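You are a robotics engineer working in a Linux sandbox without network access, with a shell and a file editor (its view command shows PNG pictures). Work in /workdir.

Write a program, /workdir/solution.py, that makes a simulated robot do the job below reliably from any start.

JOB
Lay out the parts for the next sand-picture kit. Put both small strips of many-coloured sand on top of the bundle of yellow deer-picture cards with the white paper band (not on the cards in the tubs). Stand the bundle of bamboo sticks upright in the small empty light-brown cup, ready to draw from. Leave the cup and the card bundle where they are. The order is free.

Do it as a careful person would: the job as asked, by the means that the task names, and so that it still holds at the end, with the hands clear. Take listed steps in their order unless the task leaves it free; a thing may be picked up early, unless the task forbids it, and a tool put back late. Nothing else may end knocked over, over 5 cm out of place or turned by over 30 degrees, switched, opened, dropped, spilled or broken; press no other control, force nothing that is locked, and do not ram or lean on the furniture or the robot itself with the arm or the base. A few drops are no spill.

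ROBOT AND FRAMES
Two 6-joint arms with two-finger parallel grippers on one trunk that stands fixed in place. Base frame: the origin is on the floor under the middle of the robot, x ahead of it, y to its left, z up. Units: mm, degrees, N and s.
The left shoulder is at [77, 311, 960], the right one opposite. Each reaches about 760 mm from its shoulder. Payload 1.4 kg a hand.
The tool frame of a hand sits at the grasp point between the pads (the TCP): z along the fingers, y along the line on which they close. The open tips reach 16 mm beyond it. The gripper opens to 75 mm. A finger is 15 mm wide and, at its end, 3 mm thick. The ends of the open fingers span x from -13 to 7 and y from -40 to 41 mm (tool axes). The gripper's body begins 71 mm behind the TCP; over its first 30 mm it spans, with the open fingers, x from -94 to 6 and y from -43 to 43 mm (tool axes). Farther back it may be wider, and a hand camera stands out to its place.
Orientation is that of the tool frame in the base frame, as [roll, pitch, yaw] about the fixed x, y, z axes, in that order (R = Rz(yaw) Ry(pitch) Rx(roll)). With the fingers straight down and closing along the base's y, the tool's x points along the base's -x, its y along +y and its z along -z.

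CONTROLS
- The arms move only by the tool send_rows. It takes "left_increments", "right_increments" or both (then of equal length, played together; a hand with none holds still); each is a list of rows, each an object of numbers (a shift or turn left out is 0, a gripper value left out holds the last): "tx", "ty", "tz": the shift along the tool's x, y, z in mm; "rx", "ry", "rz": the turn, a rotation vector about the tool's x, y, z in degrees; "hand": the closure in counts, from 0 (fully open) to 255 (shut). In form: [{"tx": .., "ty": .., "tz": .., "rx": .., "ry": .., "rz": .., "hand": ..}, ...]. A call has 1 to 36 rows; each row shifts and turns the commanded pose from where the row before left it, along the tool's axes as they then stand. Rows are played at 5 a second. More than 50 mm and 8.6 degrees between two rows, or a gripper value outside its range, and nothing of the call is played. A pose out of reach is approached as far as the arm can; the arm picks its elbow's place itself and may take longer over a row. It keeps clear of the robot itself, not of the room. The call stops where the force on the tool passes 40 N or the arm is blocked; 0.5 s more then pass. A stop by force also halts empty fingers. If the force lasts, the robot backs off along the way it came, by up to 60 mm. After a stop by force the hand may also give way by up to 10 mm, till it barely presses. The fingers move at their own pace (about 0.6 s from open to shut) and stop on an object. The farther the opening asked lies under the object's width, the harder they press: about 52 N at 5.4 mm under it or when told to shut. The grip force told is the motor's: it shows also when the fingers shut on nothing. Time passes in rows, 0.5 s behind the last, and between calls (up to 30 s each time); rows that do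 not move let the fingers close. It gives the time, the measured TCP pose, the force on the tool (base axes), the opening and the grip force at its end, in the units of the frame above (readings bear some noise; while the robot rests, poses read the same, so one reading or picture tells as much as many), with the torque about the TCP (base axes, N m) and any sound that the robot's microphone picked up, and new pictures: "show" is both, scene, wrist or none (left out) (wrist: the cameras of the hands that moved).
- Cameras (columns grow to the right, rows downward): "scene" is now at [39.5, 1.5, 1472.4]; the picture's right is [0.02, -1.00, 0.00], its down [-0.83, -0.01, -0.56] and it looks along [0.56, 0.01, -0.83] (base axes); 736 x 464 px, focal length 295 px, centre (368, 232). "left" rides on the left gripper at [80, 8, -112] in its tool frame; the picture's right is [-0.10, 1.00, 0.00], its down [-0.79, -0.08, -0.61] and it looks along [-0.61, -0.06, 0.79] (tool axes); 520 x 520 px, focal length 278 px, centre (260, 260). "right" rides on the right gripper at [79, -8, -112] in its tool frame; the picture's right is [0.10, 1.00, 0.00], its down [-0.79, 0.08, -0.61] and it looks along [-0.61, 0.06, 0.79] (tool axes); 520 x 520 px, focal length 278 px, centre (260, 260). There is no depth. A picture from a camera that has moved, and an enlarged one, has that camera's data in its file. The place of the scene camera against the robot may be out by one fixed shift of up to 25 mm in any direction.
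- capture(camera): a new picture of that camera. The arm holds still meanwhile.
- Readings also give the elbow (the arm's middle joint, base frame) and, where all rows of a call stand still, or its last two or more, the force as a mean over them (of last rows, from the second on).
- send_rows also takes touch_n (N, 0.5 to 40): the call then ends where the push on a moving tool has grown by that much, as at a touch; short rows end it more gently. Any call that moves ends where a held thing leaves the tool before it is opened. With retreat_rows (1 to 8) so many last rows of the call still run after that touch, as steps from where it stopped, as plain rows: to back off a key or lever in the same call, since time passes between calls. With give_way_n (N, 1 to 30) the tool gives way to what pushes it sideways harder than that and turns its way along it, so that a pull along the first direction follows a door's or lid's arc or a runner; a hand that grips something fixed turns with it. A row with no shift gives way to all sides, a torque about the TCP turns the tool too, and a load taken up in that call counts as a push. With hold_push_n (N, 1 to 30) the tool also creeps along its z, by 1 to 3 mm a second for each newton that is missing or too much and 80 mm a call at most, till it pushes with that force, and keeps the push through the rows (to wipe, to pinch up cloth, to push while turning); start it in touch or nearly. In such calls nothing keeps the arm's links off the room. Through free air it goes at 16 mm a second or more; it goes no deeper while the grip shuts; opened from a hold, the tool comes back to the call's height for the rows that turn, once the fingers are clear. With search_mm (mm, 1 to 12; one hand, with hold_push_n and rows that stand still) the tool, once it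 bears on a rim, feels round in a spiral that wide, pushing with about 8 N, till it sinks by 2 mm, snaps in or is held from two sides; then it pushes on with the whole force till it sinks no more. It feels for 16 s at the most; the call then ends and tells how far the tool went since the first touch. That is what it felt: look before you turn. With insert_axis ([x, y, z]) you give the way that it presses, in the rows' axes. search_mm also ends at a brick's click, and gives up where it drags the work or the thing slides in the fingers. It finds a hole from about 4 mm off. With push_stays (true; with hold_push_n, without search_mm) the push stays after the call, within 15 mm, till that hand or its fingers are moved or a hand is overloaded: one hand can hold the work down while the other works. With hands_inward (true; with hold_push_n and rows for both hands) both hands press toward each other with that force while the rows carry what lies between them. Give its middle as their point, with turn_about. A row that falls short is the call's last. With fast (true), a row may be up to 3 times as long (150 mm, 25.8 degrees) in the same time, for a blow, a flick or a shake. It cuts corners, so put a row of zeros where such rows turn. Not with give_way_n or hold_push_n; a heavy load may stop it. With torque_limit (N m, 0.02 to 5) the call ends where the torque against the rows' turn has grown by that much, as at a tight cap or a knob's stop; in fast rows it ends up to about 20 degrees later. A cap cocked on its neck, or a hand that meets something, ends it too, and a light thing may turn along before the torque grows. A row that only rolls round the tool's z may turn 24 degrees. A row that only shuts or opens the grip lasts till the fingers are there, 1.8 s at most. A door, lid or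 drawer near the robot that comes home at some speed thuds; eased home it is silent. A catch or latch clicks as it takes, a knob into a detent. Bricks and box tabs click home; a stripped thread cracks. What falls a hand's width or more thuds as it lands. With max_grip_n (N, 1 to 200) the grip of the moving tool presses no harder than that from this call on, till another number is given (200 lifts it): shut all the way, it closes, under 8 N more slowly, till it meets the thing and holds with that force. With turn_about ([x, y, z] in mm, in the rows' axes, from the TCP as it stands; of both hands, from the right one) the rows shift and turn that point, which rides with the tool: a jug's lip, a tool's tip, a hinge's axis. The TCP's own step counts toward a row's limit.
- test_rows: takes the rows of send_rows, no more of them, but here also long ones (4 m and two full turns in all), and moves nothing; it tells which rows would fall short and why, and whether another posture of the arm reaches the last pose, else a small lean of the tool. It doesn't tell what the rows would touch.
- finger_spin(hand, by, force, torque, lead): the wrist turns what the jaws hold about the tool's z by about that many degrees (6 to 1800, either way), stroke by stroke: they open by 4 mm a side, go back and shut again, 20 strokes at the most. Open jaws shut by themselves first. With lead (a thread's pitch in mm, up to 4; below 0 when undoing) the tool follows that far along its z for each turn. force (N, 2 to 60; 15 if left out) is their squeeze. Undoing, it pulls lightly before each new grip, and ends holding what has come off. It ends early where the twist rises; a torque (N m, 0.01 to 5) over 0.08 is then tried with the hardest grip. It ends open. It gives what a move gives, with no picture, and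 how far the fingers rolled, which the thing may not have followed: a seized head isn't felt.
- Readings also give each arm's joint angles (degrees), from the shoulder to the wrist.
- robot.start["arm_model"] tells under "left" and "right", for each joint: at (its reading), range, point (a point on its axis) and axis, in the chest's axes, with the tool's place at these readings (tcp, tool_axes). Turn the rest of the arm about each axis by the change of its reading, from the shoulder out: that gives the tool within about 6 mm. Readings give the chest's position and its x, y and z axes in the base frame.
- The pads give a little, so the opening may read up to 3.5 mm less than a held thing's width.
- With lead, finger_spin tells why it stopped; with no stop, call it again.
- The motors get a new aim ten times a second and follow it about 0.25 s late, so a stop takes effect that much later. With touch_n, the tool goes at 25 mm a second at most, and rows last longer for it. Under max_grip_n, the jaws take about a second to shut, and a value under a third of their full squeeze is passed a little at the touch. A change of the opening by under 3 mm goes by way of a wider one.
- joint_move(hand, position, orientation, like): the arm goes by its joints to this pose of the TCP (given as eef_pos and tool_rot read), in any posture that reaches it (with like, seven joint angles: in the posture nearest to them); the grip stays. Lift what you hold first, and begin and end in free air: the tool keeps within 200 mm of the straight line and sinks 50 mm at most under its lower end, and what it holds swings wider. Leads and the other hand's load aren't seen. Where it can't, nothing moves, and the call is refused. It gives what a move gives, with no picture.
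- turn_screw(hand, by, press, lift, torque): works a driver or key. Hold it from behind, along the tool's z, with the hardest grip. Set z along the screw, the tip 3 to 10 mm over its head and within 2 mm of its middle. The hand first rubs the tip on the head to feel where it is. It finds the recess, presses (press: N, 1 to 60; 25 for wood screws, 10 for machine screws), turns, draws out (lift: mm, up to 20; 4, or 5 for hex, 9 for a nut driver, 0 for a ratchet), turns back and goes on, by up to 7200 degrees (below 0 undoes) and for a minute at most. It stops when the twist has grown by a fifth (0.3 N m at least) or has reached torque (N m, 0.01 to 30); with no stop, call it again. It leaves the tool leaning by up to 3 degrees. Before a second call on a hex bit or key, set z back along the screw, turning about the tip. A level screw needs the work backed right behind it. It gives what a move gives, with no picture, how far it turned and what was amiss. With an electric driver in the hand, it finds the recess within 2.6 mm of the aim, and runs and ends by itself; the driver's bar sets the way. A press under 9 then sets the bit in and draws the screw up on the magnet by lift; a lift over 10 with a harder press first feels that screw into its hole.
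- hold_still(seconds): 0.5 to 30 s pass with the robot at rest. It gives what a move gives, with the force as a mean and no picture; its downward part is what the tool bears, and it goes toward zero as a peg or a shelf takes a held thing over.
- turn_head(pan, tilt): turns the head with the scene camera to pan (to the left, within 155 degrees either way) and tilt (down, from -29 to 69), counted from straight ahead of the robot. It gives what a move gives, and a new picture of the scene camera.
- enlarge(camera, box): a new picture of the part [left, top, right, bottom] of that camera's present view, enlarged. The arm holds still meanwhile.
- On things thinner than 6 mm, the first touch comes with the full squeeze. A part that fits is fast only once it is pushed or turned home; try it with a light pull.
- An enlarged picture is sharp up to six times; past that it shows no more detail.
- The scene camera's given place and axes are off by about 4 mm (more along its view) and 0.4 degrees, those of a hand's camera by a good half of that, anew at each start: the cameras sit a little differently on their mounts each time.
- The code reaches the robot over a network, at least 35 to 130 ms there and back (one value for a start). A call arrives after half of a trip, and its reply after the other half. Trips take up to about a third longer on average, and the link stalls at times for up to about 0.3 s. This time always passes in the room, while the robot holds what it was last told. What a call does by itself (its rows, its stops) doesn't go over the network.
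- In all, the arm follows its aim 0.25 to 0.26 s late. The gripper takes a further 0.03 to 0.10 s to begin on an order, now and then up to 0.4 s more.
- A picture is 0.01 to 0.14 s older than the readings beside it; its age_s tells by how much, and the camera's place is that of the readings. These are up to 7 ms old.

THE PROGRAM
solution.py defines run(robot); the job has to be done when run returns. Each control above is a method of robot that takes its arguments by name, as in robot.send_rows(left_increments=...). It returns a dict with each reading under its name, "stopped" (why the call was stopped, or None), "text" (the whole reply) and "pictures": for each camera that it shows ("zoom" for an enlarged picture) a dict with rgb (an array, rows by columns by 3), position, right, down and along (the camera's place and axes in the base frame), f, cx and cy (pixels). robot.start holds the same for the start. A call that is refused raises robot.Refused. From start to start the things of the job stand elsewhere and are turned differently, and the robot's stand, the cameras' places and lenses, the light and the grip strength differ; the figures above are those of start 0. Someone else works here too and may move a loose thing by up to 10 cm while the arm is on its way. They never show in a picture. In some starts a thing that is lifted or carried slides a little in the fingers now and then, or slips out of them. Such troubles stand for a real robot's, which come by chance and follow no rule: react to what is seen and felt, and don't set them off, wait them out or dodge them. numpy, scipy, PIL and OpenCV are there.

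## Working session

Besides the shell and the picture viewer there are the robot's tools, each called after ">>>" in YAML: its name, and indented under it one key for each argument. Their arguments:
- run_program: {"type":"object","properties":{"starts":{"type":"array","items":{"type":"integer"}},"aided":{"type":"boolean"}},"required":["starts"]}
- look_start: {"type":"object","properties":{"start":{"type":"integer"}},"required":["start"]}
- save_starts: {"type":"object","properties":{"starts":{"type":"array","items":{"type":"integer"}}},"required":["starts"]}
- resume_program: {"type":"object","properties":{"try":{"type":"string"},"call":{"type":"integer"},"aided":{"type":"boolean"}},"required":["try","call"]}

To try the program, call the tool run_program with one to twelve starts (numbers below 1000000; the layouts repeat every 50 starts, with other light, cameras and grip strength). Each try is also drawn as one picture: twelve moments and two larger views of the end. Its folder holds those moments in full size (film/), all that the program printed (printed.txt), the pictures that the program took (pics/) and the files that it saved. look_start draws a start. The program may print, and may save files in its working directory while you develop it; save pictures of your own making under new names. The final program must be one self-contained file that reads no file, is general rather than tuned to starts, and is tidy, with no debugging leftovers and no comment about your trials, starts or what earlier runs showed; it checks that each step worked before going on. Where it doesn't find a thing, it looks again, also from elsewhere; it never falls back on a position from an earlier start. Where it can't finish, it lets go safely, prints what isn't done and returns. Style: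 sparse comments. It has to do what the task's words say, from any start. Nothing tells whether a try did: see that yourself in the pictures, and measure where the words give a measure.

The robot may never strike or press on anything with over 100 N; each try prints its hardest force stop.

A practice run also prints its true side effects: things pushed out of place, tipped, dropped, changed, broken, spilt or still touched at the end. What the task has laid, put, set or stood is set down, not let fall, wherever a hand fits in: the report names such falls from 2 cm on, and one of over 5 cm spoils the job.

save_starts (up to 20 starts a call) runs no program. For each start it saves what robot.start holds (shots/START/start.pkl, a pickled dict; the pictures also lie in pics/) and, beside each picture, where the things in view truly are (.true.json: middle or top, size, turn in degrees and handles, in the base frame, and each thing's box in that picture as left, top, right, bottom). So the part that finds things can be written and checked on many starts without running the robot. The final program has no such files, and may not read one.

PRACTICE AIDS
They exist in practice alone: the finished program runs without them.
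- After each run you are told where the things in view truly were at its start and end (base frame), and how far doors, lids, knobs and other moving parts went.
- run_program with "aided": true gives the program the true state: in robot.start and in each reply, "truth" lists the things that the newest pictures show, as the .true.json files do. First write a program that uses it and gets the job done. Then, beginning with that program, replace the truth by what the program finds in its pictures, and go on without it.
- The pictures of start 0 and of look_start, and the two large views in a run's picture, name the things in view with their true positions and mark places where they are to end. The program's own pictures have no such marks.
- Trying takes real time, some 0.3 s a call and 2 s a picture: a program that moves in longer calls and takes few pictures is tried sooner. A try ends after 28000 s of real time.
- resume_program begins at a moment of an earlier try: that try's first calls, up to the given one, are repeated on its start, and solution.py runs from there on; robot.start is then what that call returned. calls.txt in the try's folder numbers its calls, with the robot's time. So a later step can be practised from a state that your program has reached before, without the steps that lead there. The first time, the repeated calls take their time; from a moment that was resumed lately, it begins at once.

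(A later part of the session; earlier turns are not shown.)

```bash
cd /workdir; cat src/b_see.py
```

```text
class View:
    """A picture with its camera's pose and its colour masks."""

    def __init__(self, picture):
        self.rgb, self.f = picture["rgb"], picture["f"]
        self.centre = np.array([picture["cx"], picture["cy"]], float)
        self.position = np.array(picture["position"], float)
        self.axes = np.stack([picture["right"], picture["down"], picture["along"]], 1)
        self.cover = False

    def moved(self, R, t):
        view = copy.copy(self)
        view.position, view.axes = R @ self.position + t, R @ self.axes
        return view

    def rays(self, uv):
        xy = (np.asarray(uv, float) - self.centre) / self.f
        return xy @ self.axes[:, :2].T + self.axes[:, 2]

    def on_plane(self, uv, z):
        d = self.rays(uv)
        return self.position + d * ((z - self.position[2]) / np.minimum(d[..., 2:], -0.02))

    def project(self, p):
        d = (np.asarray(p, float) - self.position) @ self.axes
        return self.centre + self.f * d[..., :2] / np.maximum(d[..., 2:], 5.0)

    def pixel_size(self, p):
        return max((p - self.position) @ self.axes[:, 2], 5.0) / self.f

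    def shows(self, points):
        """The share of the points that lie in the picture and behind no dark part of the robot."""
        u, v = np.atleast_2d(self.project(points)).astype(int).T
        h, w = self.hidden.shape
        inside = (u >= 0) & (u < w) & (v >= 0) & (v < h)
        return np.mean(inside & ~self.hidden[v.clip(0, h - 1), u.clip(0, w - 1)])

    @cached_property
    def hsv(self):
        """Hue, saturation and brightness, with the white tiles as the reference."""
        image = cv2.GaussianBlur(self.rgb.astype(np.float32), (0, 0), 0.8)
        sample = image[::4, ::4].reshape(-1, 3)
        top, low = sample.max(1), sample.min(1)
        pale = sample[(low > 85) & (top < 252) & (top - low < 0.18 * top)]
        white = np.median(pale / pale.mean(1, keepdims=True), 0) * np.median(pale) if len(pale) > 50 else 180.0
        return cv2.split(cv2.cvtColor((image / white).astype(np.float32), cv2.COLOR_RGB2HSV))

    def colour(self, hue, spread, low, high=1.0, bright=0.2):
        h, s, v = self.hsv
        return (abs(wrap(h - hue)) < spread) & (s > low) & (s <= high) & (v > bright)

    @cached_property
    def hidden(self):
        _, s, v = self.hsv
        return morph(((v < 0.47) & (s < 0.22)) | (v < 0.12), cv2.MORPH_OPEN, 3) | self.cover

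    def silhouette(self, points):
        hull = cv2.convexHull(np.rint(self.project(points).clip(-5000, 5000) - 0.5).astype(np.int32))
        return cv2.fillConvexPoly(np.zeros(self.rgb.shape[:2], np.uint8), hull, 1) > 0

    @cached_property
    def joints(self):
        """Sub-pixel points on thin dark lines between pale areas, and the lines' directions."""
        grey = cv2.GaussianBlur(np.log(self.rgb.astype(np.float32).mean(2) + 8), (0, 0), 1.5)
        gx, gy, gxx, gyy, gxy = (cv2.Sobel(grey, -1, i, j, scale=0.125 * (i + j))
                                 for i, j in ((1, 0), (0, 1), (2, 0), (0, 2), (1, 1)))
        across = 0.5 * np.arctan2(2 * gxy, gxx - gyy)
        curve = (gxx + gyy) / 2 + np.hypot((gxx - gyy) / 2, gxy)
        nx, ny = np.cos(across), np.sin(across)
        shift = -(gx * nx + gy * ny) / np.maximum(curve, 1e-6)
        ridge = (curve > 0.004) & (abs(shift * nx) <= 0.55) & (abs(shift * ny) <= 0.55)
        v, u = np.nonzero(np.pad(ridge[7:-7, 7:-7], 7))
        normal = np.stack([nx[v, u], ny[v, u]], 1)
        uv = np.stack([u, v], 1) + normal * shift[v, u, None] + 0.5
        _, sat, val = self.hsv
        a, b = (tuple((uv + side * 5.5 * normal).astype(int).T[::-1]) for side in (1, -1))
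        pale = (np.maximum(sat[a], sat[b]) < 0.14) & (val[a] > 0.48) & (abs(val[a] - val[b]) < 0.12 * val[a])
        return uv[pale], normal[pale] @ [[0, 1], [-1, 0]]


def morph(mask, operation, radius):
    size = 2 * int(round(radius)) + 1
    kernel = cv2.getStructuringElement(cv2.MORPH_ELLIPSE, (size, size))
    return cv2.morphologyEx(mask.astype(np.uint8), operation, kernel) > 0


def joints_on_table(view, within):
    uv, along = view.joints
    p = view.on_plane(uv, TABLE)
    d = view.on_plane(uv + along, TABLE) - p
    near = np.linalg.norm(p[:, :2] - view.position[:2], axis=1) < within
    return uv[near], p[near], np.degrees(np.arctan2(d[near, 1], d[near, 0]))


def robust_fit(residuals, x, mean, information, scales, noise=1.0):
    """Gauss-Newton with a prior and outlier weights that tighten; gives x and its information."""
    for scale in scales:
        for _ in range(3):
            r = residuals(x)
            J = np.stack([(residuals(x + step) - r) / 1e-3 for step in np.eye(len(x)) * 1e-3], 1)
            w = (abs(J).max(1) < 500) / (1 + (r / scale) ** 2) ** 2 / (noise * scale) ** 2
            H = J.T @ (J * w[:, None]) + information
            x = x - np.linalg.solve(H, J.T @ (w * r) + information @ (x - mean))
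    return x, H


class Tiles:
    """The lattice of tile joints as the scene camera sees it, and that camera's tilt and height."""

    def __init__(self, view):
        uv, p, direction = joints_on_table(view, 1000)
        angle = np.degrees(np.angle(np.exp(4j * np.radians(direction)).sum())) / 4
        for _ in range(3):
            off = wrap(direction - angle, 90)
            angle += np.median(off[abs(off) < 6])
        uv, p, direction = (a[abs(off) < 6] for a in (uv, p, direction))
        _, self.angle, self.phase, scale = max(
            self.vote(view, p, direction, a, s) for a in (angle, angle + 90) for s in np.arange(0.95, 1.05, 0.005))
        family = self.family(direction)

        def residuals(x):
            self.angle, self.phase = x[0], x[1:3]
            R = turn([x[3], x[4], 0])
            self.correction = R, view.position - R @ view.position + x[5] * UP
            return self.misfit(view.moved(*self.correction), uv, family)

        x = np.array([self.angle, *self.phase, 0, 0, (scale - 1) * (view.position[2] - TABLE)])
        x, _ = robust_fit(residuals, x, x, np.diag(np.array([2, 20, 20, 0.4, 0.4, 10]) ** -2.0), (3, 1.5, 0.7), 5)
        good = abs(residuals(x)) < 1.2
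        p = view.moved(*self.correction).on_plane(uv, TABLE)[:, :2]
        self.seen = []
        for k in (0, 1):
            points = p[good & (family == k)]
            dense = cKDTree(points).query_ball_point(points, 25, return_length=True) >= 12
            self.seen.append(cKDTree(points[dense]))

    @staticmethod
    def vote(view, p, direction, angle, scale):
        coordinates = (view.position + (p - view.position) * scale) @ rot(2, angle)
        family = (abs(wrap(direction - angle, 180)) < 45).astype(int)
        total, phase = 0, []
        for k in (0, 1):
            counts = np.histogram(coordinates[family == k, k] % TILE[k], 120, (0, TILE[k]))[0]
            counts = sum(np.roll(counts, i) * (3 - abs(i)) for i in range(-2, 3))
            total += counts.max()
            phase.append((counts.argmax() + 0.5) * TILE[k] / 120)
        return total, angle, tuple(phase), scale

    def family(self, direction):
        return (abs(wrap(direction - self.angle, 180)) < 45).astype(int)

    def misfit(self, view, uv, family):
        """Pixel distances of points from the nearest joint of their family."""
        normal = rot(2, self.angle).T[family]
        d = view.on_plane(uv, TABLE) - view.position
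        off = wrap(((d + view.position) * normal).sum(1) - np.asarray(self.phase)[family], TILE[family])
        return off * view.f / np.linalg.norm(d, axis=1) * -d[:, 2] / np.hypot(d[:, 2], (d * normal).sum(1))

    def align(self, view_at, mean, covariance):
        """The parameters with which view_at(parameters) fits the joints best, or None."""
        information, results = np.linalg.inv(covariance), []
        for scales in ((25, 12, 6, 3), (8, 4, 2)):
            x = mean
            for gate, steps in ((60, scales), (15, (2, 1))):
                uv, p, direction = joints_on_table(view_at(x), 700)
                family = self.family(direction)
                distance = np.choose(family, [tree.query(p[:, :2])[0] for tree in self.seen])
                keep = (distance < gate) & (abs(wrap(direction - self.angle, 90)) < gate / 4 + 2)
                uv, family = uv[keep], family[keep]
                if len(uv) < 60:
                    break
                x, H = robust_fit(lambda y: self.misfit(view_at(y), uv, family), x, mean, information, steps, 4)
            else:
                good = abs(self.misfit(view_at(x), uv, family)) < 1.5
                surprise = (x - mean) @ information @ (x - mean)
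                if good.sum() > 100 and surprise < 60:
                    results.append((good.sum() - surprise, x, np.linalg.inv(H)))
        return max(results, key=lambda r: r[0])[1:] if results else None


@dataclass(eq=False)
class Thing:
    """A thing's foot point and axes; round things have their axis as z."""
    kind: str
    foot: np.ndarray
    axes: np.ndarray
    score: float = 1.0
    seen: float = 1.0

    @property
    def heading(self):
        return heading_of(self.axes[:, 0])

    @property
    def upright(self):
        return self.axes[2, 2] > 0.8

    @property
    def middle(self):
        return self.foot + self.axes[:, 2] * SHAPES[self.kind][:, 2].max() / 2

    @property
    def points(self):
        return self.foot + SHAPES[self.kind] @ self.axes.T

    def local(self, p):
        return (p - self.foot) @ self.axes


def box_shape(size):
    return np.array([[x, y, z] for x in (-0.5, 0.5) for y in (-0.5, 0.5) for z in (0, 1)]) * size


def round_shape(profile):
    return np.array([level(a) * r + z * UP for z, r in profile for a in range(0, 360, 15)])


SHAPES = {"cards": box_shape(CARDS), "strip": box_shape(STRIP), "cup": round_shape(CUP), "sticks": round_shape(STICKS)}


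def standing(kind, x):
    return Thing(kind, np.array([x[0], x[1], TABLE]), rot(2, x[2] if len(x) > 2 else 0))


def lying_sticks(x):
    axes = rot(2, x[2]) @ rot(1, 88)
    return Thing("sticks", np.array([x[0], x[1], TABLE + 14]) - axes[:, 2] * STICKS[-1][0] / 2, axes)


def in_reach(p):
    return p[0] > 0 and min(apart(p, s) for s in SHOULDER.values()) < REACH


class Patch:
    """A coloured patch of a view, to be matched with a thing's silhouette."""

    def __init__(self, view, mask, hidden):
        self.view, self.mask = view, mask
        self.hidden = morph(hidden, cv2.MORPH_DILATE, 3)
        self.hidden[:2] = self.hidden[-2:] = self.hidden[:, :2] = self.hidden[:, -2:] = True
        contours = cv2.findContours(mask.astype(np.uint8), cv2.RETR_EXTERNAL, cv2.CHAIN_APPROX_NONE)[0]
        edge = np.vstack(contours)[:, 0] if contours else np.zeros((0, 2), int)
        edge = edge[~self.hidden[edge[:, 1], edge[:, 0]]]
        self.edge = edge[::len(edge) // 250 + 1] + 0.5

    def hull(self, thing):
        uv = self.view.project(thing.points)
        return uv[cv2.convexHull(uv.astype(np.float32), returnPoints=False)[:, 0]]

    def misfit(self, thing):
        """How far each edge point lies outside the silhouette, in mm."""
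        hull = self.hull(thing)
        normal = (np.roll(hull, -1, 0) - hull) @ [[0, -1], [1, 0]]
        normal /= np.linalg.norm(normal, axis=1, keepdims=True) + 1e-9
        outside = (self.edge @ normal.T - (hull * normal).sum(1)).max(1) + 0.5
        return outside * self.view.pixel_size(thing.middle)

    def rate(self, thing):
        """The thing with its overlap score and the share of it that is in view."""
        model, free = self.view.silhouette(thing.points), ~self.hidden
        area = cv2.contourArea(self.hull(thing).astype(np.float32))
        score = (model & self.mask & free).sum() / max(((model | self.mask) & free).sum(), 1)
        return replace(thing, score=score, seen=(model & free).sum() / max(area, 1))

    def fit(self, make, starts):
        found = []
        for x in starts if len(self.edge) > 15 else ():
            for scale in (4, 1):
                x = least_squares(lambda y: self.misfit(make(y)), x, loss="cauchy", f_scale=scale, max_nfev=25).x
            found.append(self.rate(make(x)))
        return found


def blobs(view, mask, z, smallest, largest):
    """Connected parts of a mask whose area at height z is within bounds: (place, label), and the labels."""
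    count, labels, stats, centres = cv2.connectedComponentsWithStats(mask.astype(np.uint8))
    parts = []
    for i in range(1, count):
        p = view.on_plane(centres[i] + 0.5, z)
        if stats[i, 4] >= 5 and smallest < stats[i, 4] * view.pixel_size(p) ** 2 < largest and in_reach(p):
            parts.append((p, i))
    return parts, labels


def filled(mask):
    contours = cv2.findContours(mask.astype(np.uint8), cv2.RETR_EXTERNAL, cv2.CHAIN_APPROX_SIMPLE)[0]
    return cv2.drawContours(np.zeros(mask.shape, np.uint8), contours, -1, 1, -1) > 0


def best(things, least):
    things = [t for t in things if t.score > least and t.seen > 0.12]
    return max(things, key=lambda t: t.score + 0.1 * t.seen, default=None)


def find_cards(view, cover=False):
    top = TABLE + CARDS[2]
    yellow = morph(view.colour(59, 13, 0.16, bright=0.12), cv2.MORPH_OPEN, 1)
    pods = morph(view.colour(59, 180, 0.25) & ~view.colour(59, 16, 0), cv2.MORPH_DILATE, 1)
    parts, labels = blobs(view, yellow, top, 15, 16000)
    found = []
    for seed, _ in blobs(view, yellow, top, 500, 16000)[0]:
        if any(apart(seed, t.foot) < 50 and t.score > 0.8 for t in found):
            continue
        mask = np.isin(labels, [i for p, i in parts if apart(p, seed) < 100])
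        v, u = np.nonzero(mask)
        hull = cv2.convexHull(np.stack([u, v], 1).astype(np.int32))
        solid = cv2.fillConvexPoly(np.zeros(mask.shape, np.uint8), hull, 1) > 0
        patch = Patch(view, solid, view.hidden | cover)
        rim = morph(mask, cv2.MORPH_DILATE, 1.5)
        patch.edge = patch.edge[rim[tuple(patch.edge.astype(int).T[::-1])]]
        flat = view.on_plane(hull[:, 0] + 0.5, top)[:, :2]
        edges = np.roll(flat, -1, 0) - flat
        longest = edges[np.argsort(-np.linalg.norm(edges, axis=1))[:3]]
        starts = []
        for heading in {round(heading_of(e) / 5) * 5 % 90 + quarter for e in longest for quarter in (0, 90)}:
            axes = rot(2, heading)[:2, :2]
            low, high = (flat @ axes).min(0), (flat @ axes).max(0)
            options = [{a + s / 2, b - s / 2} if b - a < s - 10 else {(a + b) / 2} for a, b, s in zip(low, high, CARDS)]
            starts += [[*(axes @ [a, b]), heading] for a in options[0] for b in options[1]]
        starts.sort(key=lambda x: -patch.rate(standing("cards", x)).score)
        for cards in patch.fit(lambda x: standing("cards", x), starts[:4]):
            band = cards.foot + np.array([[x, y, CARDS[2]] for x in (-6, 6) for y in range(-32, 33, 4)]) @ cards.axes.T
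            u, v = view.project(band).astype(int).clip(0, np.array(mask.shape[::-1]) - 1).T
            in_view = ~(patch.hidden | pods)[v, u]
            if in_view.sum() < 8 or mask[v, u][in_view].mean() < 0.4:
                found.append(cards)
    return best(found, 0.75)


def wood_mask(view, size):
    """The bamboo's strong orange-brown, with the gaps between single sticks closed."""
    mask = view.colour(24, 22, 0.44, bright=0.1)
    return filled(morph(morph(mask, cv2.MORPH_CLOSE, 1.2 / size), cv2.MORPH_OPEN, max(1.5 / size, 1)))


def near_size(view):
    return (view.position[2] - TABLE - 30) * 1.1 / view.f


def find_sticks(view):
    parts, labels = blobs(view, wood_mask(view, near_size(view)), TABLE + 30, 300, 4000)
    found = []
    for p, i in parts:
        patch = Patch(view, labels == i, view.hidden)
        found += patch.fit(lambda x: standing("sticks", x), [p[:2]])
        v, u = np.nonzero(patch.mask)
        flat = view.on_plane(np.stack([u, v], 1), TABLE + 14)
        axis = np.linalg.eigh(np.cov(flat[:, :2].T))[1][:, 1]
        red = view.colour(4, 11, 0.45, bright=0.1)[v, u]
        if red.sum() > 3 and (flat[red].mean(0) - flat.mean(0))[:2] @ axis < 0:
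            axis = -axis
        lying = patch.fit(lying_sticks, [[*flat.mean(0)[:2], heading_of(axis)]])
        found += [replace(t, score=t.score - 0.03) for t in lying]
    return best(found, 0.7)


def find_cup(view, cover=False):
    size = near_size(view)
    wood = morph(wood_mask(view, size), cv2.MORPH_DILATE, 2.5 / size)
    brown = view.colour(27, 13, 0.115, 0.5, 0.3) & ~wood
    brown = filled(morph(morph(brown, cv2.MORPH_OPEN, max(0.8 / size, 1)), cv2.MORPH_CLOSE, 2 / size))
    parts, labels = blobs(view, brown, TABLE + 24, 120, 5000)
    foreign = morph(view.colour(27, 180, 0.2) & ~view.colour(27, 15, 0), cv2.MORPH_OPEN, 2)
    found = []
    for seed, _ in blobs(view, brown, TABLE + 24, 400, 5000)[0]:
        mask = np.isin(labels, [i for p, i in parts if apart(p, seed) < 45])
        found += Patch(view, mask, view.hidden | wood | foreign | cover).fit(lambda x: standing("cup", x), [seed[:2]])
    return best(found, 0.72)


def on_cards(cards, p, margin=0.0):
    return cards is not None and bool(np.all(abs(cards.local(p)[..., :2]) < CARDS[:2] / 2 - margin))


def pod_rows(view, z):
    """Pixels of the red, green and blue pod of every strip that lies at about that height."""
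    red, green, blue = ([p for p, _ in blobs(view, view.colour(hue, spread, 0.27), z, 25, 450)[0]]
                        for hue, spread in ((354, 16), (132, 24), (218, 18)))
    rows = []
    for g in green:
        pairs = [(np.linalg.norm((r + 2 * b) / 3 - g) + abs(apart(r, b) - 3 * POD_PITCH) / 3, r, b)
                 for r in red if apart(r, g) < 40 for b in blue if apart(b, g) < 22]
        error, r, b = min(pairs, key=lambda pair: pair[0], default=(np.inf, None, None))
        if error < 6:
            rows.append(view.project(np.array([r, g, b])))
    return rows


def strip_at(view, row, z):
    r, g, b = view.on_plane(row, z + 3.5)
    middle = 0.43 * r + 0.21 * g + 0.36 * b
    return Thing("strip", np.array([middle[0], middle[1], z]), rot(2, heading_of(b - r)), apart(r, b) / 3 / POD_PITCH)


def find_strips(view, cards):
    """Strips on the bare counter or on the card bundle; those in a finished kit are left out."""
    strips = []
    for row in pod_rows(view, TABLE + 12):
        strip = strip_at(view, row, TABLE + CARDS[2])
        if not on_cards(cards, strip.foot):
            strip = strip_at(view, row, TABLE)
            ring = strip.foot + np.array([level(a) * [36, 20, 0] for a in range(0, 360, 15)]) @ strip.axes.T
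            u, v = view.project(ring).astype(int).clip(0, np.array(view.rgb.shape[1::-1]) - 1).T
            beside_cards = cards is not None and apart(cards.foot, strip.foot) < 110
            if view.colour(56, 16, 0.12)[v, u].mean() > 0.4 and not beside_cards:
                continue
        strips.append(strip)
    return strips


def camera_shift(view, p, R):
    """How far the hand camera sits from its given place (tool axes), judged by the open fingertips."""
    grey = cv2.GaussianBlur(view.rgb.astype(np.float32).mean(2), (0, 0), 0.7)
    xs, ys = np.arange(-8, 19, 0.1), np.arange(27.5, 50, 0.1)
    x, y = np.meshgrid(xs, ys, indexing="ij")
    tips = []
    for sign in (1, -1):
        uv = view.project(p + np.stack([x, sign * y, np.full(x.shape, TIP)], -1) @ R.T) - 0.5
        image = cv2.remap(grey, uv.astype(np.float32), None, cv2.INTER_LINEAR)
        dark, light = np.percentile(image, [5, 70])
        labels = cv2.connectedComponents((image < (dark + light) / 2).astype(np.uint8))[1]
        if light < 1.8 * dark or not labels[0].any():
            return None
        finger = labels == np.bincount(labels[0][labels[0] > 0]).argmax()
        end = np.nonzero(finger.sum(1) > 10)[0].max(initial=0)
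        band = finger[max(end - 40, 0):end - 15]
        if not 50 < end < len(xs) - 5 or abs(band.sum(1).mean() - 50) > 8:
            return None
        tips.append([xs[end], sign * ys[np.nonzero(band)[1]].mean(), TIP])
    a, b = np.array(tips)
    if abs(a[0] - b[0]) > 1.3:
        return None
    camera = (view.position - p) @ R
    return np.array([5.7, 0, TIP]) - camera - ((a + b) / 2 - camera) * 80.9 / (a[1] - b[1])
```

```bash
cd /workdir; cat src/c_arm.py
```

```text
class Setback(Exception):
    """A step did not work out; the job goes on from a fresh look."""


@dataclass
class Pose:
    p: np.ndarray
    R: np.ndarray

    def shifted(self, up=0.0, back=0.0):
        return Pose(self.p + up * UP - back * self.R[:, 2], self.R)

    def carries(self, thing):
        """A thing given in tool axes, in the counter's frame."""
        return replace(thing, foot=self.p + self.R @ thing.foot, axes=self.R @ thing.axes)

    def grips(self, thing):
        """A thing given in the counter's frame, in tool axes."""
        return replace(thing, foot=(thing.foot - self.p) @ self.R, axes=self.R.T @ thing.axes)


def forward(side, q):
    pitch = q[1] + q[2] + q[3]
    angles = np.radians([q[1], q[1] + q[2] - ELBOW_BEND, pitch])
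    links = np.array([UPPER_ARM, FOREARM, WRIST])
    swing = rot(2, q[0])
    R = swing @ rot(1, pitch) @ rot(0, q[4]) @ rot(2, q[5])
    return Pose(SHOULDER[side] + swing @ [20 + links @ np.sin(angles), 0, links @ np.cos(angles)] + R @ TOOL, R)


def inverse(side, pose):
    """Joint angles with the elbow up; out of reach, those of the stretched arm."""
    w = pose.p - pose.R @ TOOL - SHOULDER[side]
    swing = heading_of(w)
    M = rot(2, -swing) @ pose.R
    pitch = np.arctan2(M[0, 2], M[2, 2]) % (2 * np.pi)
    r, z = np.hypot(w[0], w[1]) - 20 - WRIST * np.sin(pitch), w[2] - WRIST * np.cos(pitch)
    bend = np.arccos(np.clip((r * r + z * z - UPPER_ARM ** 2 - FOREARM ** 2) / (2 * UPPER_ARM * FOREARM), -1, 1))
    lift = np.arctan2(r, z) - np.arctan2(FOREARM * np.sin(bend), UPPER_ARM + FOREARM * np.cos(bend))
    q = np.degrees([0, lift, bend, pitch - lift - bend, -np.arcsin(M[1, 2]), np.arctan2(M[1, 0], M[1, 1])])
    return q + [swing, 0, ELBOW_BEND, -ELBOW_BEND, 0, 0]


def fingertips_at(point, heading, lean):
    """The pose whose lowest fingertip edge is at the point; a positive lean tips the fingers toward heading."""
    R = rot(2, heading) @ rot(1, 180 - lean)
    p = point - R @ [-1.5, 0, TIP - 5]
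    p[2] = point[2] - min((R @ [x, 0, TIP])[2] for x in (-7, 5.5))
    return Pose(p, R)


def grid(xs, ys, zs):
    return np.stack(np.meshgrid(xs, ys, zs), -1).reshape(-1, 3).astype(float)


# A finger's back edge and thickness at each tool z, and balls (x, y, z, radius) for the rest of the hand.
FINGER = np.array([[x, y, z] for z, back, thick in ((16, -7, 3), (10, -13, 4), (4, -18, 5), (-4, -25, 7), (-13, -33, 11),
                                                    (-24, -42, 17), (-37, -60, 26), (-48, -96, 27), (-58, -96, 27))
                   for x in np.linspace(back, 6, 2 + (6 - back) // 12) for y in (0, thick)])
BODY = np.vstack([np.c_[grid(np.linspace(-90, 2, 6), np.linspace(-40, 40, 5), [-62, -85]), np.full(60, 10)],
                  np.c_[grid([0, 25, 50, 70], [-8, 8], [-118]), np.full(8, 12)],
                  [[87, -8, -120, 22], [87, 8, -120, 22], [-44, 0, -115, 36], [-44, 0, -166, 62]]])


def hand_balls(pose, opening, load=None):
    finger = FINGER + [0, opening / 2, 0]
    balls = np.vstack([np.pad(np.vstack([finger, finger * [1, -1, 1]]), ((0, 0), (0, 1))), BODY])
    if load is not None:
        balls = np.vstack([balls, np.pad(load.foot + solid_points(load.kind) @ load.axes.T, ((0, 0), (0, 1)))])
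    return pose.p + balls[:, :3] @ pose.R.T, balls[:, 3]


def solid_points(kind):
    if kind == "strip":
        return grid(np.linspace(-0.5, 0.5, 5), [-0.5, 0, 0.5], [0, 1]) * STRIP
    return round_shape(((0, 13), (20, 14), (40, 15.5), (STICKS_HEIGHT, 15.5)))[::3]


def outside(excess):
    return np.linalg.norm(np.maximum(excess, 0), axis=1) + np.minimum(excess.max(1), 0)


def distance_to(thing, points):
    q = thing.local(points)
    if thing.kind in ("cards", "strip"):
        size = CARDS if thing.kind == "cards" else STRIP
        return outside(abs(q - size[2] / 2 * UP) - size / 2)
    radius, height = (CUP[-1][1], CUP_HEIGHT) if thing.kind == "cup" else (STICKS_WIDTH / 2, STICKS_HEIGHT)
    return outside(np.stack([np.hypot(q[:, 0], q[:, 1]) - radius, abs(q[:, 2] - height / 2) - height / 2], 1))


class Scene:
    """What is known to lie on the counter."""
    CELL, CORNER, CLUTTER_HEIGHT = 3.0, np.array([-100.0, -900.0]), 14.0

    def __init__(self):
        self.cards = self.cup = self.sticks = None
        self.strips = []
        self.clutter = np.full((350, 600), 999.0)

    @property
    def things(self):
        return [t for t in (self.cards, self.cup, self.sticks, *self.strips) if t is not None]

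    def map_clutter(self, view):
        """Distances from whatever else is coloured or dark on the counter."""
        rows, columns = np.indices(self.clutter.shape)
        points = np.stack([rows * self.CELL + self.CORNER[0], columns * self.CELL + self.CORNER[1], 0 * rows + TABLE], -1)
        own = sum(view.silhouette(t.middle + (t.points - t.middle) * 1.25) for t in self.things) + view.cover
        _, s, v = view.hsv
        uv = view.project(points).astype(np.float32)
        coloured, dark = (cv2.remap(morph(m & (own == 0), cv2.MORPH_OPEN, 2).astype(np.uint8), uv, None, cv2.INTER_NEAREST) > 0
                          for m in ((s > 0.25) & (v > 0.25), v < 0.3))
        free = ~(coloured | (dark & (points[..., 0] > 280)))
        self.clutter = (cv2.distanceTransform(free.astype(np.uint8), cv2.DIST_L2, 5) - 0.5) * self.CELL

    def room_at(self, points):
        cells = np.rint((points[..., :2] - self.CORNER) / self.CELL).astype(int).clip(0, np.array(self.clutter.shape) - 1)
        return self.clutter[cells[..., 0], cells[..., 1]]


class Arm:
    """One arm, with a running estimate of how its joints and base differ from their readings."""

    def __init__(self, link, side, scene):
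        self.link, self.side, self.scene = link, side, scene
        self.offsets = np.zeros(9)
        self.covariance = np.diag(np.array([2.5] * 6 + [15, 15, 8]) ** 2)
        self.shifts = []
        self.load = None
        self.parked = np.array([95.0 if side == "left" else -95.0, -10, 100, 80, 0, 0])

    def read(self, name):
        return self.link.readings[f"{self.side}_{name}"]

    @property
    def joints(self):
        R = Rotation.from_euler("xyz", self.read("tool_rot"), degrees=True).as_matrix()
        return inverse(self.side, Pose(np.array(self.read("eef_pos")), R))

    @property
    def opening(self):
        return self.read("opening")

    @property
    def pose(self):
        return self.pose_at(self.joints)

    def pose_at(self, q, offsets=None):
        offsets = self.offsets if offsets is None else offsets
        pose = forward(self.side, q + offsets[:6])
        return Pose(pose.p + offsets[6:], pose.R)

    def solve(self, pose):
        return inverse(self.side, Pose(pose.p - self.offsets[6:], pose.R)) - self.offsets[:6]

    def leeway(self, pose):
        """Degrees left to the nearest joint limit; negative out of reach."""
        q = self.solve(pose)
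        bend = q[2] + self.offsets[2] - JOINT_RANGE[2, 0] + 4
        return min((q - JOINT_RANGE[:, 0]).min(), (JOINT_RANGE[:, 1] - q).min(), bend)

    def clearance(self, pose, opening, ignore=(), load=None, floor=False):
        """The hand's distance from everything known; the fingertips may touch the counter unless floor is set."""
        points, radii = hand_balls(pose, opening, load)
        height = points[:, 2] - TABLE
        own = points - self.offsets[6:]
        distances = [outside(abs(own - PLATE.mean(0)) - (PLATE[1] - PLATE[0]) / 2) - 10,
                     np.maximum(self.scene.room_at(points), height - Scene.CLUTTER_HEIGHT),
                     np.where(floor | (np.linalg.norm(points - pose.p, axis=1) > 62), height, 99)]
        distances += [np.maximum(np.hypot(*(own - s)[:, :2].T) - 60, abs(own[:, 2] - 970) - 80) for s in SHOULDER.values()]
        distances += [distance_to(t, points) for t in self.scene.things if t not in ignore]
        return (np.min(distances, 0) - radii).min()

    def rows(self, path, speed):
        """Increments along a path of joint angles, eased at both ends."""
        dense = np.vstack([np.linspace(a, b, 12, endpoint=False) for a, b in zip(path, path[1:])] + [path[-1]])
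        poses = [forward(self.side, q) for q in dense]
        cost = np.cumsum([0] + [max(np.linalg.norm(b.p - a.p) / speed, np.linalg.norm(turn_between(a.R, b.R)) / 7.5) + 1e-9
                                for a, b in zip(poses, poses[1:])])
        count = int(np.ceil(cost[-1]))
        weights = np.r_[0.5, np.ones(count - 1), 0.5] if count > 1 else np.ones(1)
        marks = np.r_[0, np.cumsum(weights)] * cost[-1] / weights.sum()
        poses = [forward(self.side, np.array([np.interp(m, cost, column) for column in dense.T])) for m in marks]
        steps = [[*((b.p - a.p) @ a.R), *(turn_between(a.R, b.R) @ a.R)] for a, b in zip(poses, poses[1:])]
        return [dict(zip(("tx", "ty", "tz", "rx", "ry", "rz"), map(float, step))) for step in steps]

    def send(self, rows, opening=None, **options):
        if opening is not None:
            rows[0]["hand"] = int(np.clip(round(255 * (1 - opening / OPEN)), 0, 255))
        for i in range(0, len(rows), 36):
            reply = self.link.call("send_rows", **{f"{self.side}_increments": rows[i:i + 36]}, **options)
            if reply["stopped"]:
                break
        return reply

    def check(self, reply):
        if self.load is not None and self.opening < self.held_width - 6:
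            self.load = None
            raise Setback("the held thing slipped out of the fingers")
        if reply["stopped"]:
            raise Setback(f"the {self.side} arm was stopped: {reply['stopped']}")

    def line(self, goal, speed=25.0, opening=None, **options):
        start = self.pose
        turning = turn_between(start.R, goal.R)
        between = [Pose(start.p + (goal.p - start.p) * t, turn(turning * t) @ start.R) for t in (0.25, 0.5, 0.75, 1)]
        self.check(self.send(self.rows([self.joints] + [self.solve(p) for p in between], speed), opening, **options))

    def settle(self, goal, across=1.2, vertical=2.0, tries=5):
        """Small corrections, since the soft joints come to rest off their command."""
        for _ in range(tries):
            error = goal.p - self.pose.p
            if np.hypot(*error[:2]) < across and abs(error[2]) < vertical and np.linalg.norm(turn_between(self.pose.R, goal.R)) < 1.2:
                return True
            self.line(goal)
        return False

    def path_is_clear(self, path, opening, margin):
        ends = [self.clearance(self.pose_at(q), opening, load=self.load, floor=True) for q in (path[0], path[-1])]
        dense = np.vstack([np.linspace(a, b, 2 + int(abs(b - a).max() / 2)) for a, b in zip(path, path[1:])])
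        poses = [self.pose_at(q) for q in dense]
        for pose in poses:
            needed = min(margin, *(c - 3 + 0.25 * np.linalg.norm(pose.p - end.p) for c, end in zip(ends, (poses[0], poses[-1]))))
            if self.clearance(pose, opening, load=self.load, floor=True) < needed:
                return False
        return True

    def raised(self, q, height):
        pose = self.pose_at(q)
        for back in (0, 0.5, 1):
            higher = pose.shifted(height * (1 - back / 2), height * back)
            if self.leeway(higher) > 0:
                return self.solve(higher)
        lifted = q - np.array([0, 0.15, 0, 0, 0, 0]) * height
        return lifted.clip(*JOINT_RANGE.T)

    def route(self, goal, opening):
        start = self.joints
        options = [[]]
        for height in (25, 55, 90, 140):
            a, b = self.raised(start, height), self.raised(goal, height)
            options += [[a, b], [a, self.raised((a + b) / 2, height), b]]
        a, b = self.raised(start, 50), self.raised(goal, 50)
        for lift, bend, wrist in ((20, 85, 65), (0, 90, 60)):
            c, d = (np.array([q[0], lift, bend, wrist, 0, q[5]]) for q in (start, goal))
            options += [[a, c, b], [a, d, b], [a, c, d, b]]
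        for margin in (28, 15, 5):
            for via in options:
                if self.path_is_clear([start, *via, goal], opening, margin):
                    return [start, *via, goal]
        raise Setback(f"the {self.side} arm has no clear way")

    def travel(self, goal, opening=None):
        q = self.solve(goal) if isinstance(goal, Pose) else goal
        path = self.route(q, max(self.opening, opening or 0))
        self.check(self.send(self.rows(path, 40.0 if self.load is None else 28.0), opening))
        if np.linalg.norm(self.pose.p - self.pose_at(q).p) > 45:
            raise Setback(f"the {self.side} arm did not get there")

    def park(self):
        if abs(self.joints - self.parked).max() > 12:
            self.travel(self.parked)

    def look(self):
        """A hand picture, placed by the tile joints; this also corrects the arm's offsets."""
        reply = self.send([{}], show="wrist")
        self.check(reply)
        view, q = View(reply["pictures"][self.side]), self.joints
        read = forward(self.side, q)
        if self.opening > OPEN - 1 and (shift := camera_shift(view, read.p, read.R)) is not None:
            self.shifts.append(shift)
        if self.shifts:
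            view.position += read.R @ np.median(self.shifts, 0)
        view.joints

        def view_at(offsets):
            true = self.pose_at(q, offsets)
            R = true.R @ read.R.T
            return view.moved(R, true.p - R @ read.p)

        drift = np.diag(np.array([0.3, 0.4, 0.5, 0.8, 0.4, 0.4, 1, 1, 1]) ** 2)
        result = self.link.tiles.align(view_at, self.offsets, self.covariance + drift)
        if result is not None:
            self.offsets, self.covariance = result
        self.aligned = result is not None
        return view_at(self.offsets)

    def set_opening(self, opening):
        self.send([{}], opening)

    def grip(self, force, low, high):
        self.send([{}], 0, max_grip_n=force)
        self.send([{}])
        self.held_width = self.opening
        return low < self.opening < high


class Link:
    """The robot, with its latest readings."""

    def __init__(self, robot):
        self.robot, self.readings, self.tiles = robot, dict(robot.start), None

    def call(self, name, **arguments):
        try:
            reply = getattr(self.robot, name)(**arguments)
        except self.robot.Refused as refusal:
            raise Setback(f"{name} was refused: {refusal}") from None
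        self.readings.update(reply)
        return reply
```

```bash
cd /workdir; cat src/d_plan.py; cat t10.py; cat data.py; cat mm.py
```

```text
@dataclass(frozen=True)
class Grasp:
    """How a hand takes a strip: turned against the strip's length, leaning, and off its middle."""
    turn: float
    lean: float
    slide: float = 0.0
    skew: float = 0.0
    spare: float = 20.0

    @property
    def width(self):
        return STRIP[0] if self.turn % 180 else STRIP[1]

    @property
    def opening(self):
        return min(self.width + self.spare, OPEN)

    @property
    def cost(self):
        awkward = (self.lean / 22) ** 2 * (3 if self.lean < 0 else 1)
        return awkward + 2.5 * (self.turn % 180 > 0) + abs(self.slide) / 8 + abs(self.skew) / 6 + (20 - self.spare) / 6

    def pose(self, strip):
        point = strip.foot + strip.axes[:, 0] * self.slide + 0.5 * UP
        return fingertips_at(point, strip.heading + self.turn + self.skew, self.lean)

    def load(self, strip):
        return replace(self, skew=0).pose(strip).grips(strip)


STRIP_GRASPS = sorted(
    (Grasp(turning, lean, slide, skew, spare)
     for turning in (0, 90, 180, 270) for lean in (-25, -18, -10, 0, 8, 15, 21, 27, 32, 36, 40, 43, 46)
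     for slide in ((0,) if turning % 180 else (0, -13, 13))
     for skew in ((0, -6, 6) if turning % 180 else (0, -10, 10, -20, 20)) for spare in (20, 12)),
    key=lambda g: g.cost)


def tightness(arm, pose, opening, ignore, lift=16.0, need=2.0):
    """A cost for working at this pose and just above it; infinite if the arm cannot."""
    leeway = min(arm.leeway(p) for p in (pose, pose.shifted(lift), pose.shifted(lift, 40)))
    if leeway < 0:
        return np.inf
    room = min(arm.clearance(p, opening, ignore) for p in (pose, pose.shifted(lift)))
    return np.inf if room < need else max(8 - leeway, 0) / 4 + max(9 - room, 0) / 2


def strip_gap(a, b):
    return min(distance_to(s, t.foot + solid_points("strip") @ t.axes.T).min() for s, t in ((a, b), (b, a)))


def card_slots(cards):
    """(cost, strip pose) for places on the cards, best first."""
    slots = []
    for angle in range(0, 180, 15):
        reach = abs(rot(2, angle)[:2, :2]) @ STRIP[:2] / 2
        for u in (0, -14, 14, -21, 21, -28, 28, -38, 38):
            for v in (0, -9, 9, -18, 18):
                margin = (CARDS[:2] / 2 - np.abs([u, v]) - reach).min()
                if margin > 3:
                    foot = cards.foot + cards.axes @ [u, v, CARDS[2]]
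                    cost = max(11 - margin, 0) / 3 + abs(angle - 90) / 90 + np.hypot(u, v) / 60
                    slots.append((cost, Thing("strip", foot, cards.axes @ rot(2, angle))))
    return sorted(slots, key=lambda slot: slot[0])


def free_slots(scene, strip, another_follows):
    """Slots clear of the strip that lies on the cards, or leaving half of them to the one that follows."""
    lying = [s for s in scene.strips if s is not strip and s.foot[2] > TABLE + 10]
    slots = []
    for cost, slot in card_slots(scene.cards):
        gap = min((strip_gap(slot, s) for s in lying), default=99)
        if another_follows:
            corners = scene.cards.local(slot.points)[:, :2]
            gap = min(gap, 2 * max(corners.min(0).max(), -corners.max(0).min()))
        if gap > 6:
            slots.append((cost + max(16 - gap, 0) / 4, slot))
    return sorted(slots, key=lambda slot: slot[0])


def pose_for(load, goal):
    """The hand pose that brings a held thing to the goal."""
    R = goal.axes @ load.axes.T
    return Pose(goal.foot - R @ load.foot, R)


def best_lay(arm, load, width, slots, ignore=()):
    """(cost, goal) of the best slot for a held strip, either way round."""
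    choice = np.inf, None
    for cost, slot in slots:
        if cost >= choice[0]:
            break
        for half_turn in (0, 180):
            goal = replace(slot, axes=slot.axes @ rot(2, half_turn))
            pose = pose_for(load, goal).shifted(1)
            total = cost + tightness(arm, pose, width + 10, (*ignore, arm.scene.cards), need=1.0)
            if total < choice[0]:
                choice = total, goal
    return choice


def plan_strip(arms, strip, slots):
    """(cost, arm, grasp) for taking the strip so that the same hand can lay it in one of the slots."""
    choice, lays = (np.inf, None, None), {}
    for grasp in STRIP_GRASPS:
        if grasp.cost >= choice[0]:
            break
        for arm in arms:
            ignore = [strip] + [arm.scene.cards] * int(strip.foot[2] > TABLE + 10)
            cost = grasp.cost + tightness(arm, grasp.pose(strip), grasp.opening, ignore)
            if cost < choice[0]:
                key = arm.side, grasp.width, grasp.lean, grasp.slide * np.cos(np.radians(grasp.turn))
                if key not in lays:
                    lays[key] = best_lay(arm, grasp.load(strip), grasp.width, slots, [strip])[0]
                cost += lays[key] - slots[0][0] + apart(SHOULDER[arm.side], strip.foot) / 1000
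                if cost < choice[0]:
                    choice = cost, arm, grasp
    return choice


GRIP_HEIGHT = 49.0


def sticks_grasp(sticks, heading, lean):
    return fingertips_at(sticks.foot + GRIP_HEIGHT * UP, heading, lean)


def headings_around(arm, p):
    """(cost, heading) with the heading straight out from the shoulder first."""
    return [(abs(d) / 60, heading_of(p - SHOULDER[arm.side]) + d) for d in sorted(range(-105, 106, 15), key=abs)]


def upright_at(foot, load, heading):
    """The hand pose that stands the held sticks on that foot point, its fingers closing across heading."""
    axis = load.axes[:, 2]
    across = np.array([0, 1.0, 0]) - axis * axis[1]
    across /= np.linalg.norm(across)
    R = rot(2, heading) @ np.array([np.cross(across, axis), across, axis])
    return Pose(foot - R @ load.foot, R)


def best_stand(arm, load, foot, ignore):
    """(cost, heading) for lowering the held sticks from over the cup's rim onto the foot point."""
    costs = [(cost + tightness(arm, upright_at(foot, load, heading), STICKS_WIDTH + 14, ignore, lift=CUP_HEIGHT + 10), heading)
             for cost, heading in headings_around(arm, foot)]
    return min(costs)


def plan_sticks(arms, sticks, foot):
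    """(cost, arm, heading, lean) for taking the upright sticks so that the same hand can stand them at foot."""
    choice = np.inf, None, None, None
    for lean in (0, 8, -8, 16, -16, 24, 30, 36, 42, 48):
        for arm in arms:
            base = (lean / 25) ** 2 + apart(SHOULDER[arm.side], sticks.foot) / 1000
            if base < choice[0]:
                take, heading = min((cost + tightness(arm, sticks_grasp(sticks, h, lean), 60, [sticks], lift=30, need=4), h)
                                    for cost, h in headings_around(arm, sticks.foot))
                if base + take < choice[0]:
                    load = sticks_grasp(sticks, heading, lean).grips(sticks)
                    cost = base + take + best_stand(arm, load, foot, (sticks, arm.scene.cup))[0]
                    if cost < choice[0]:
                        choice = cost, arm, heading, lean
    return choice


import time,sys
exec(''.join(open('src/'+f).read() for f in('a_head.py','b_see.py','c_arm.py','d_plan.py')))
from data import truth
np.set_printoptions(precision=1,suppress=True,linewidth=200)
def scene_of(s):
    sc=Scene()
    for t in truth(s):
        x=[*t['centre'][:2],t['yaw']]
        if t['name']=='card bundle': sc.cards=standing('cards',x)
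        elif t['name']=='stick cup': sc.cup=standing('cup',x[:2])
        elif t['name']=='stick bundle': sc.sticks=standing('sticks',x[:2])
        else: sc.strips.append(standing('strip',x))
    return sc
if __name__=='__main__':
  for s in range(30):
    sc=scene_of(s); arms=[Arm(None,h,sc) for h in('left','right')]; t0=time.time(); txt=[]
    c,arm,h,l=plan_sticks(arms,sc.sticks,sc.cup.foot+4*UP); txt.append(f'sticks {c:.1f} {arm and arm.side[0]} {l}')
    for i in(0,1):
        st=sc.strips[i]; slots=free_slots(sc,st,i==0); c,arm,g=plan_strip(arms,st,slots)
        if arm is None: txt.append('NONE'); continue
        cc,goal=best_lay(arm,g.load(st),g.width,slots,[st]); sc.strips[i]=goal
        txt.append(f'{c:.1f} {arm.side[0]} w{g.width:.0f} lean{g.lean} sl{g.slide} sk{g.skew} sp{g.spare} at {sc.cards.local(goal.foot)[:2].round()} {wrap(goal.heading-sc.cards.heading,180):.0f}')
    print(s,' | '.join(txt),f'{time.time()-t0:.1f}s')
import pickle,json,numpy as np,cv2,glob
def truth(s):
    seen={}
    for c in ['scene','left','right']:
        for t in json.load(open(f'/workdir/shots/{s%50}/pics/000_{c}.true.json'))['things']:
            if 'centre' in t and t['name'] in('sand strip','card bundle','stick bundle','stick cup'): seen[(t['name'],tuple(t['centre']))]=t
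    return list(seen.values())
def mosaic(L):
    c=dict([r for t,r in L if t=='head'][0]['pictures']['scene'])
    z=[r['pictures']['zoom'] for t,r in L if t=='zoom']
    c.update(rgb=np.vstack([np.hstack([z[0]['rgb'],z[1]['rgb']]),np.hstack([z[2]['rgb'],z[3]['rgb']])]),f=z[0]['f'],cx=z[0]['cx'],cy=z[0]['cy'])
    return c
S=[2,5,7,9,10,11,15,17,20,24,26]
def load(s): return pickle.load(open(f'/workdir/runs/007_start{s}/log.pkl','rb'))
import sys,cv2,numpy as np
out,cols,h=sys.argv[1],int(sys.argv[2]),int(sys.argv[3])
ims=[]
for f in sys.argv[4:]:
    im=cv2.imread(f); im=cv2.resize(im,(int(im.shape[1]*h/im.shape[0]),h),interpolation=cv2.INTER_AREA if h<im.shape[0] else cv2.INTER_CUBIC)
    cv2.putText(im,'/'.join(f.split('/')[-3::2])[:-4],(3,14),0,0.45,(0,0,255),1); ims.append(im)
rows=[np.hstack(ims[i:i+cols]) for i in range(0,len(ims),cols)]
W=max(r.shape[1] for r in rows)
cv2.imwrite(out,np.vstack([np.pad(r,((0,0),(0,W-r.shape[1]),(0,0))) for r in rows]))
```

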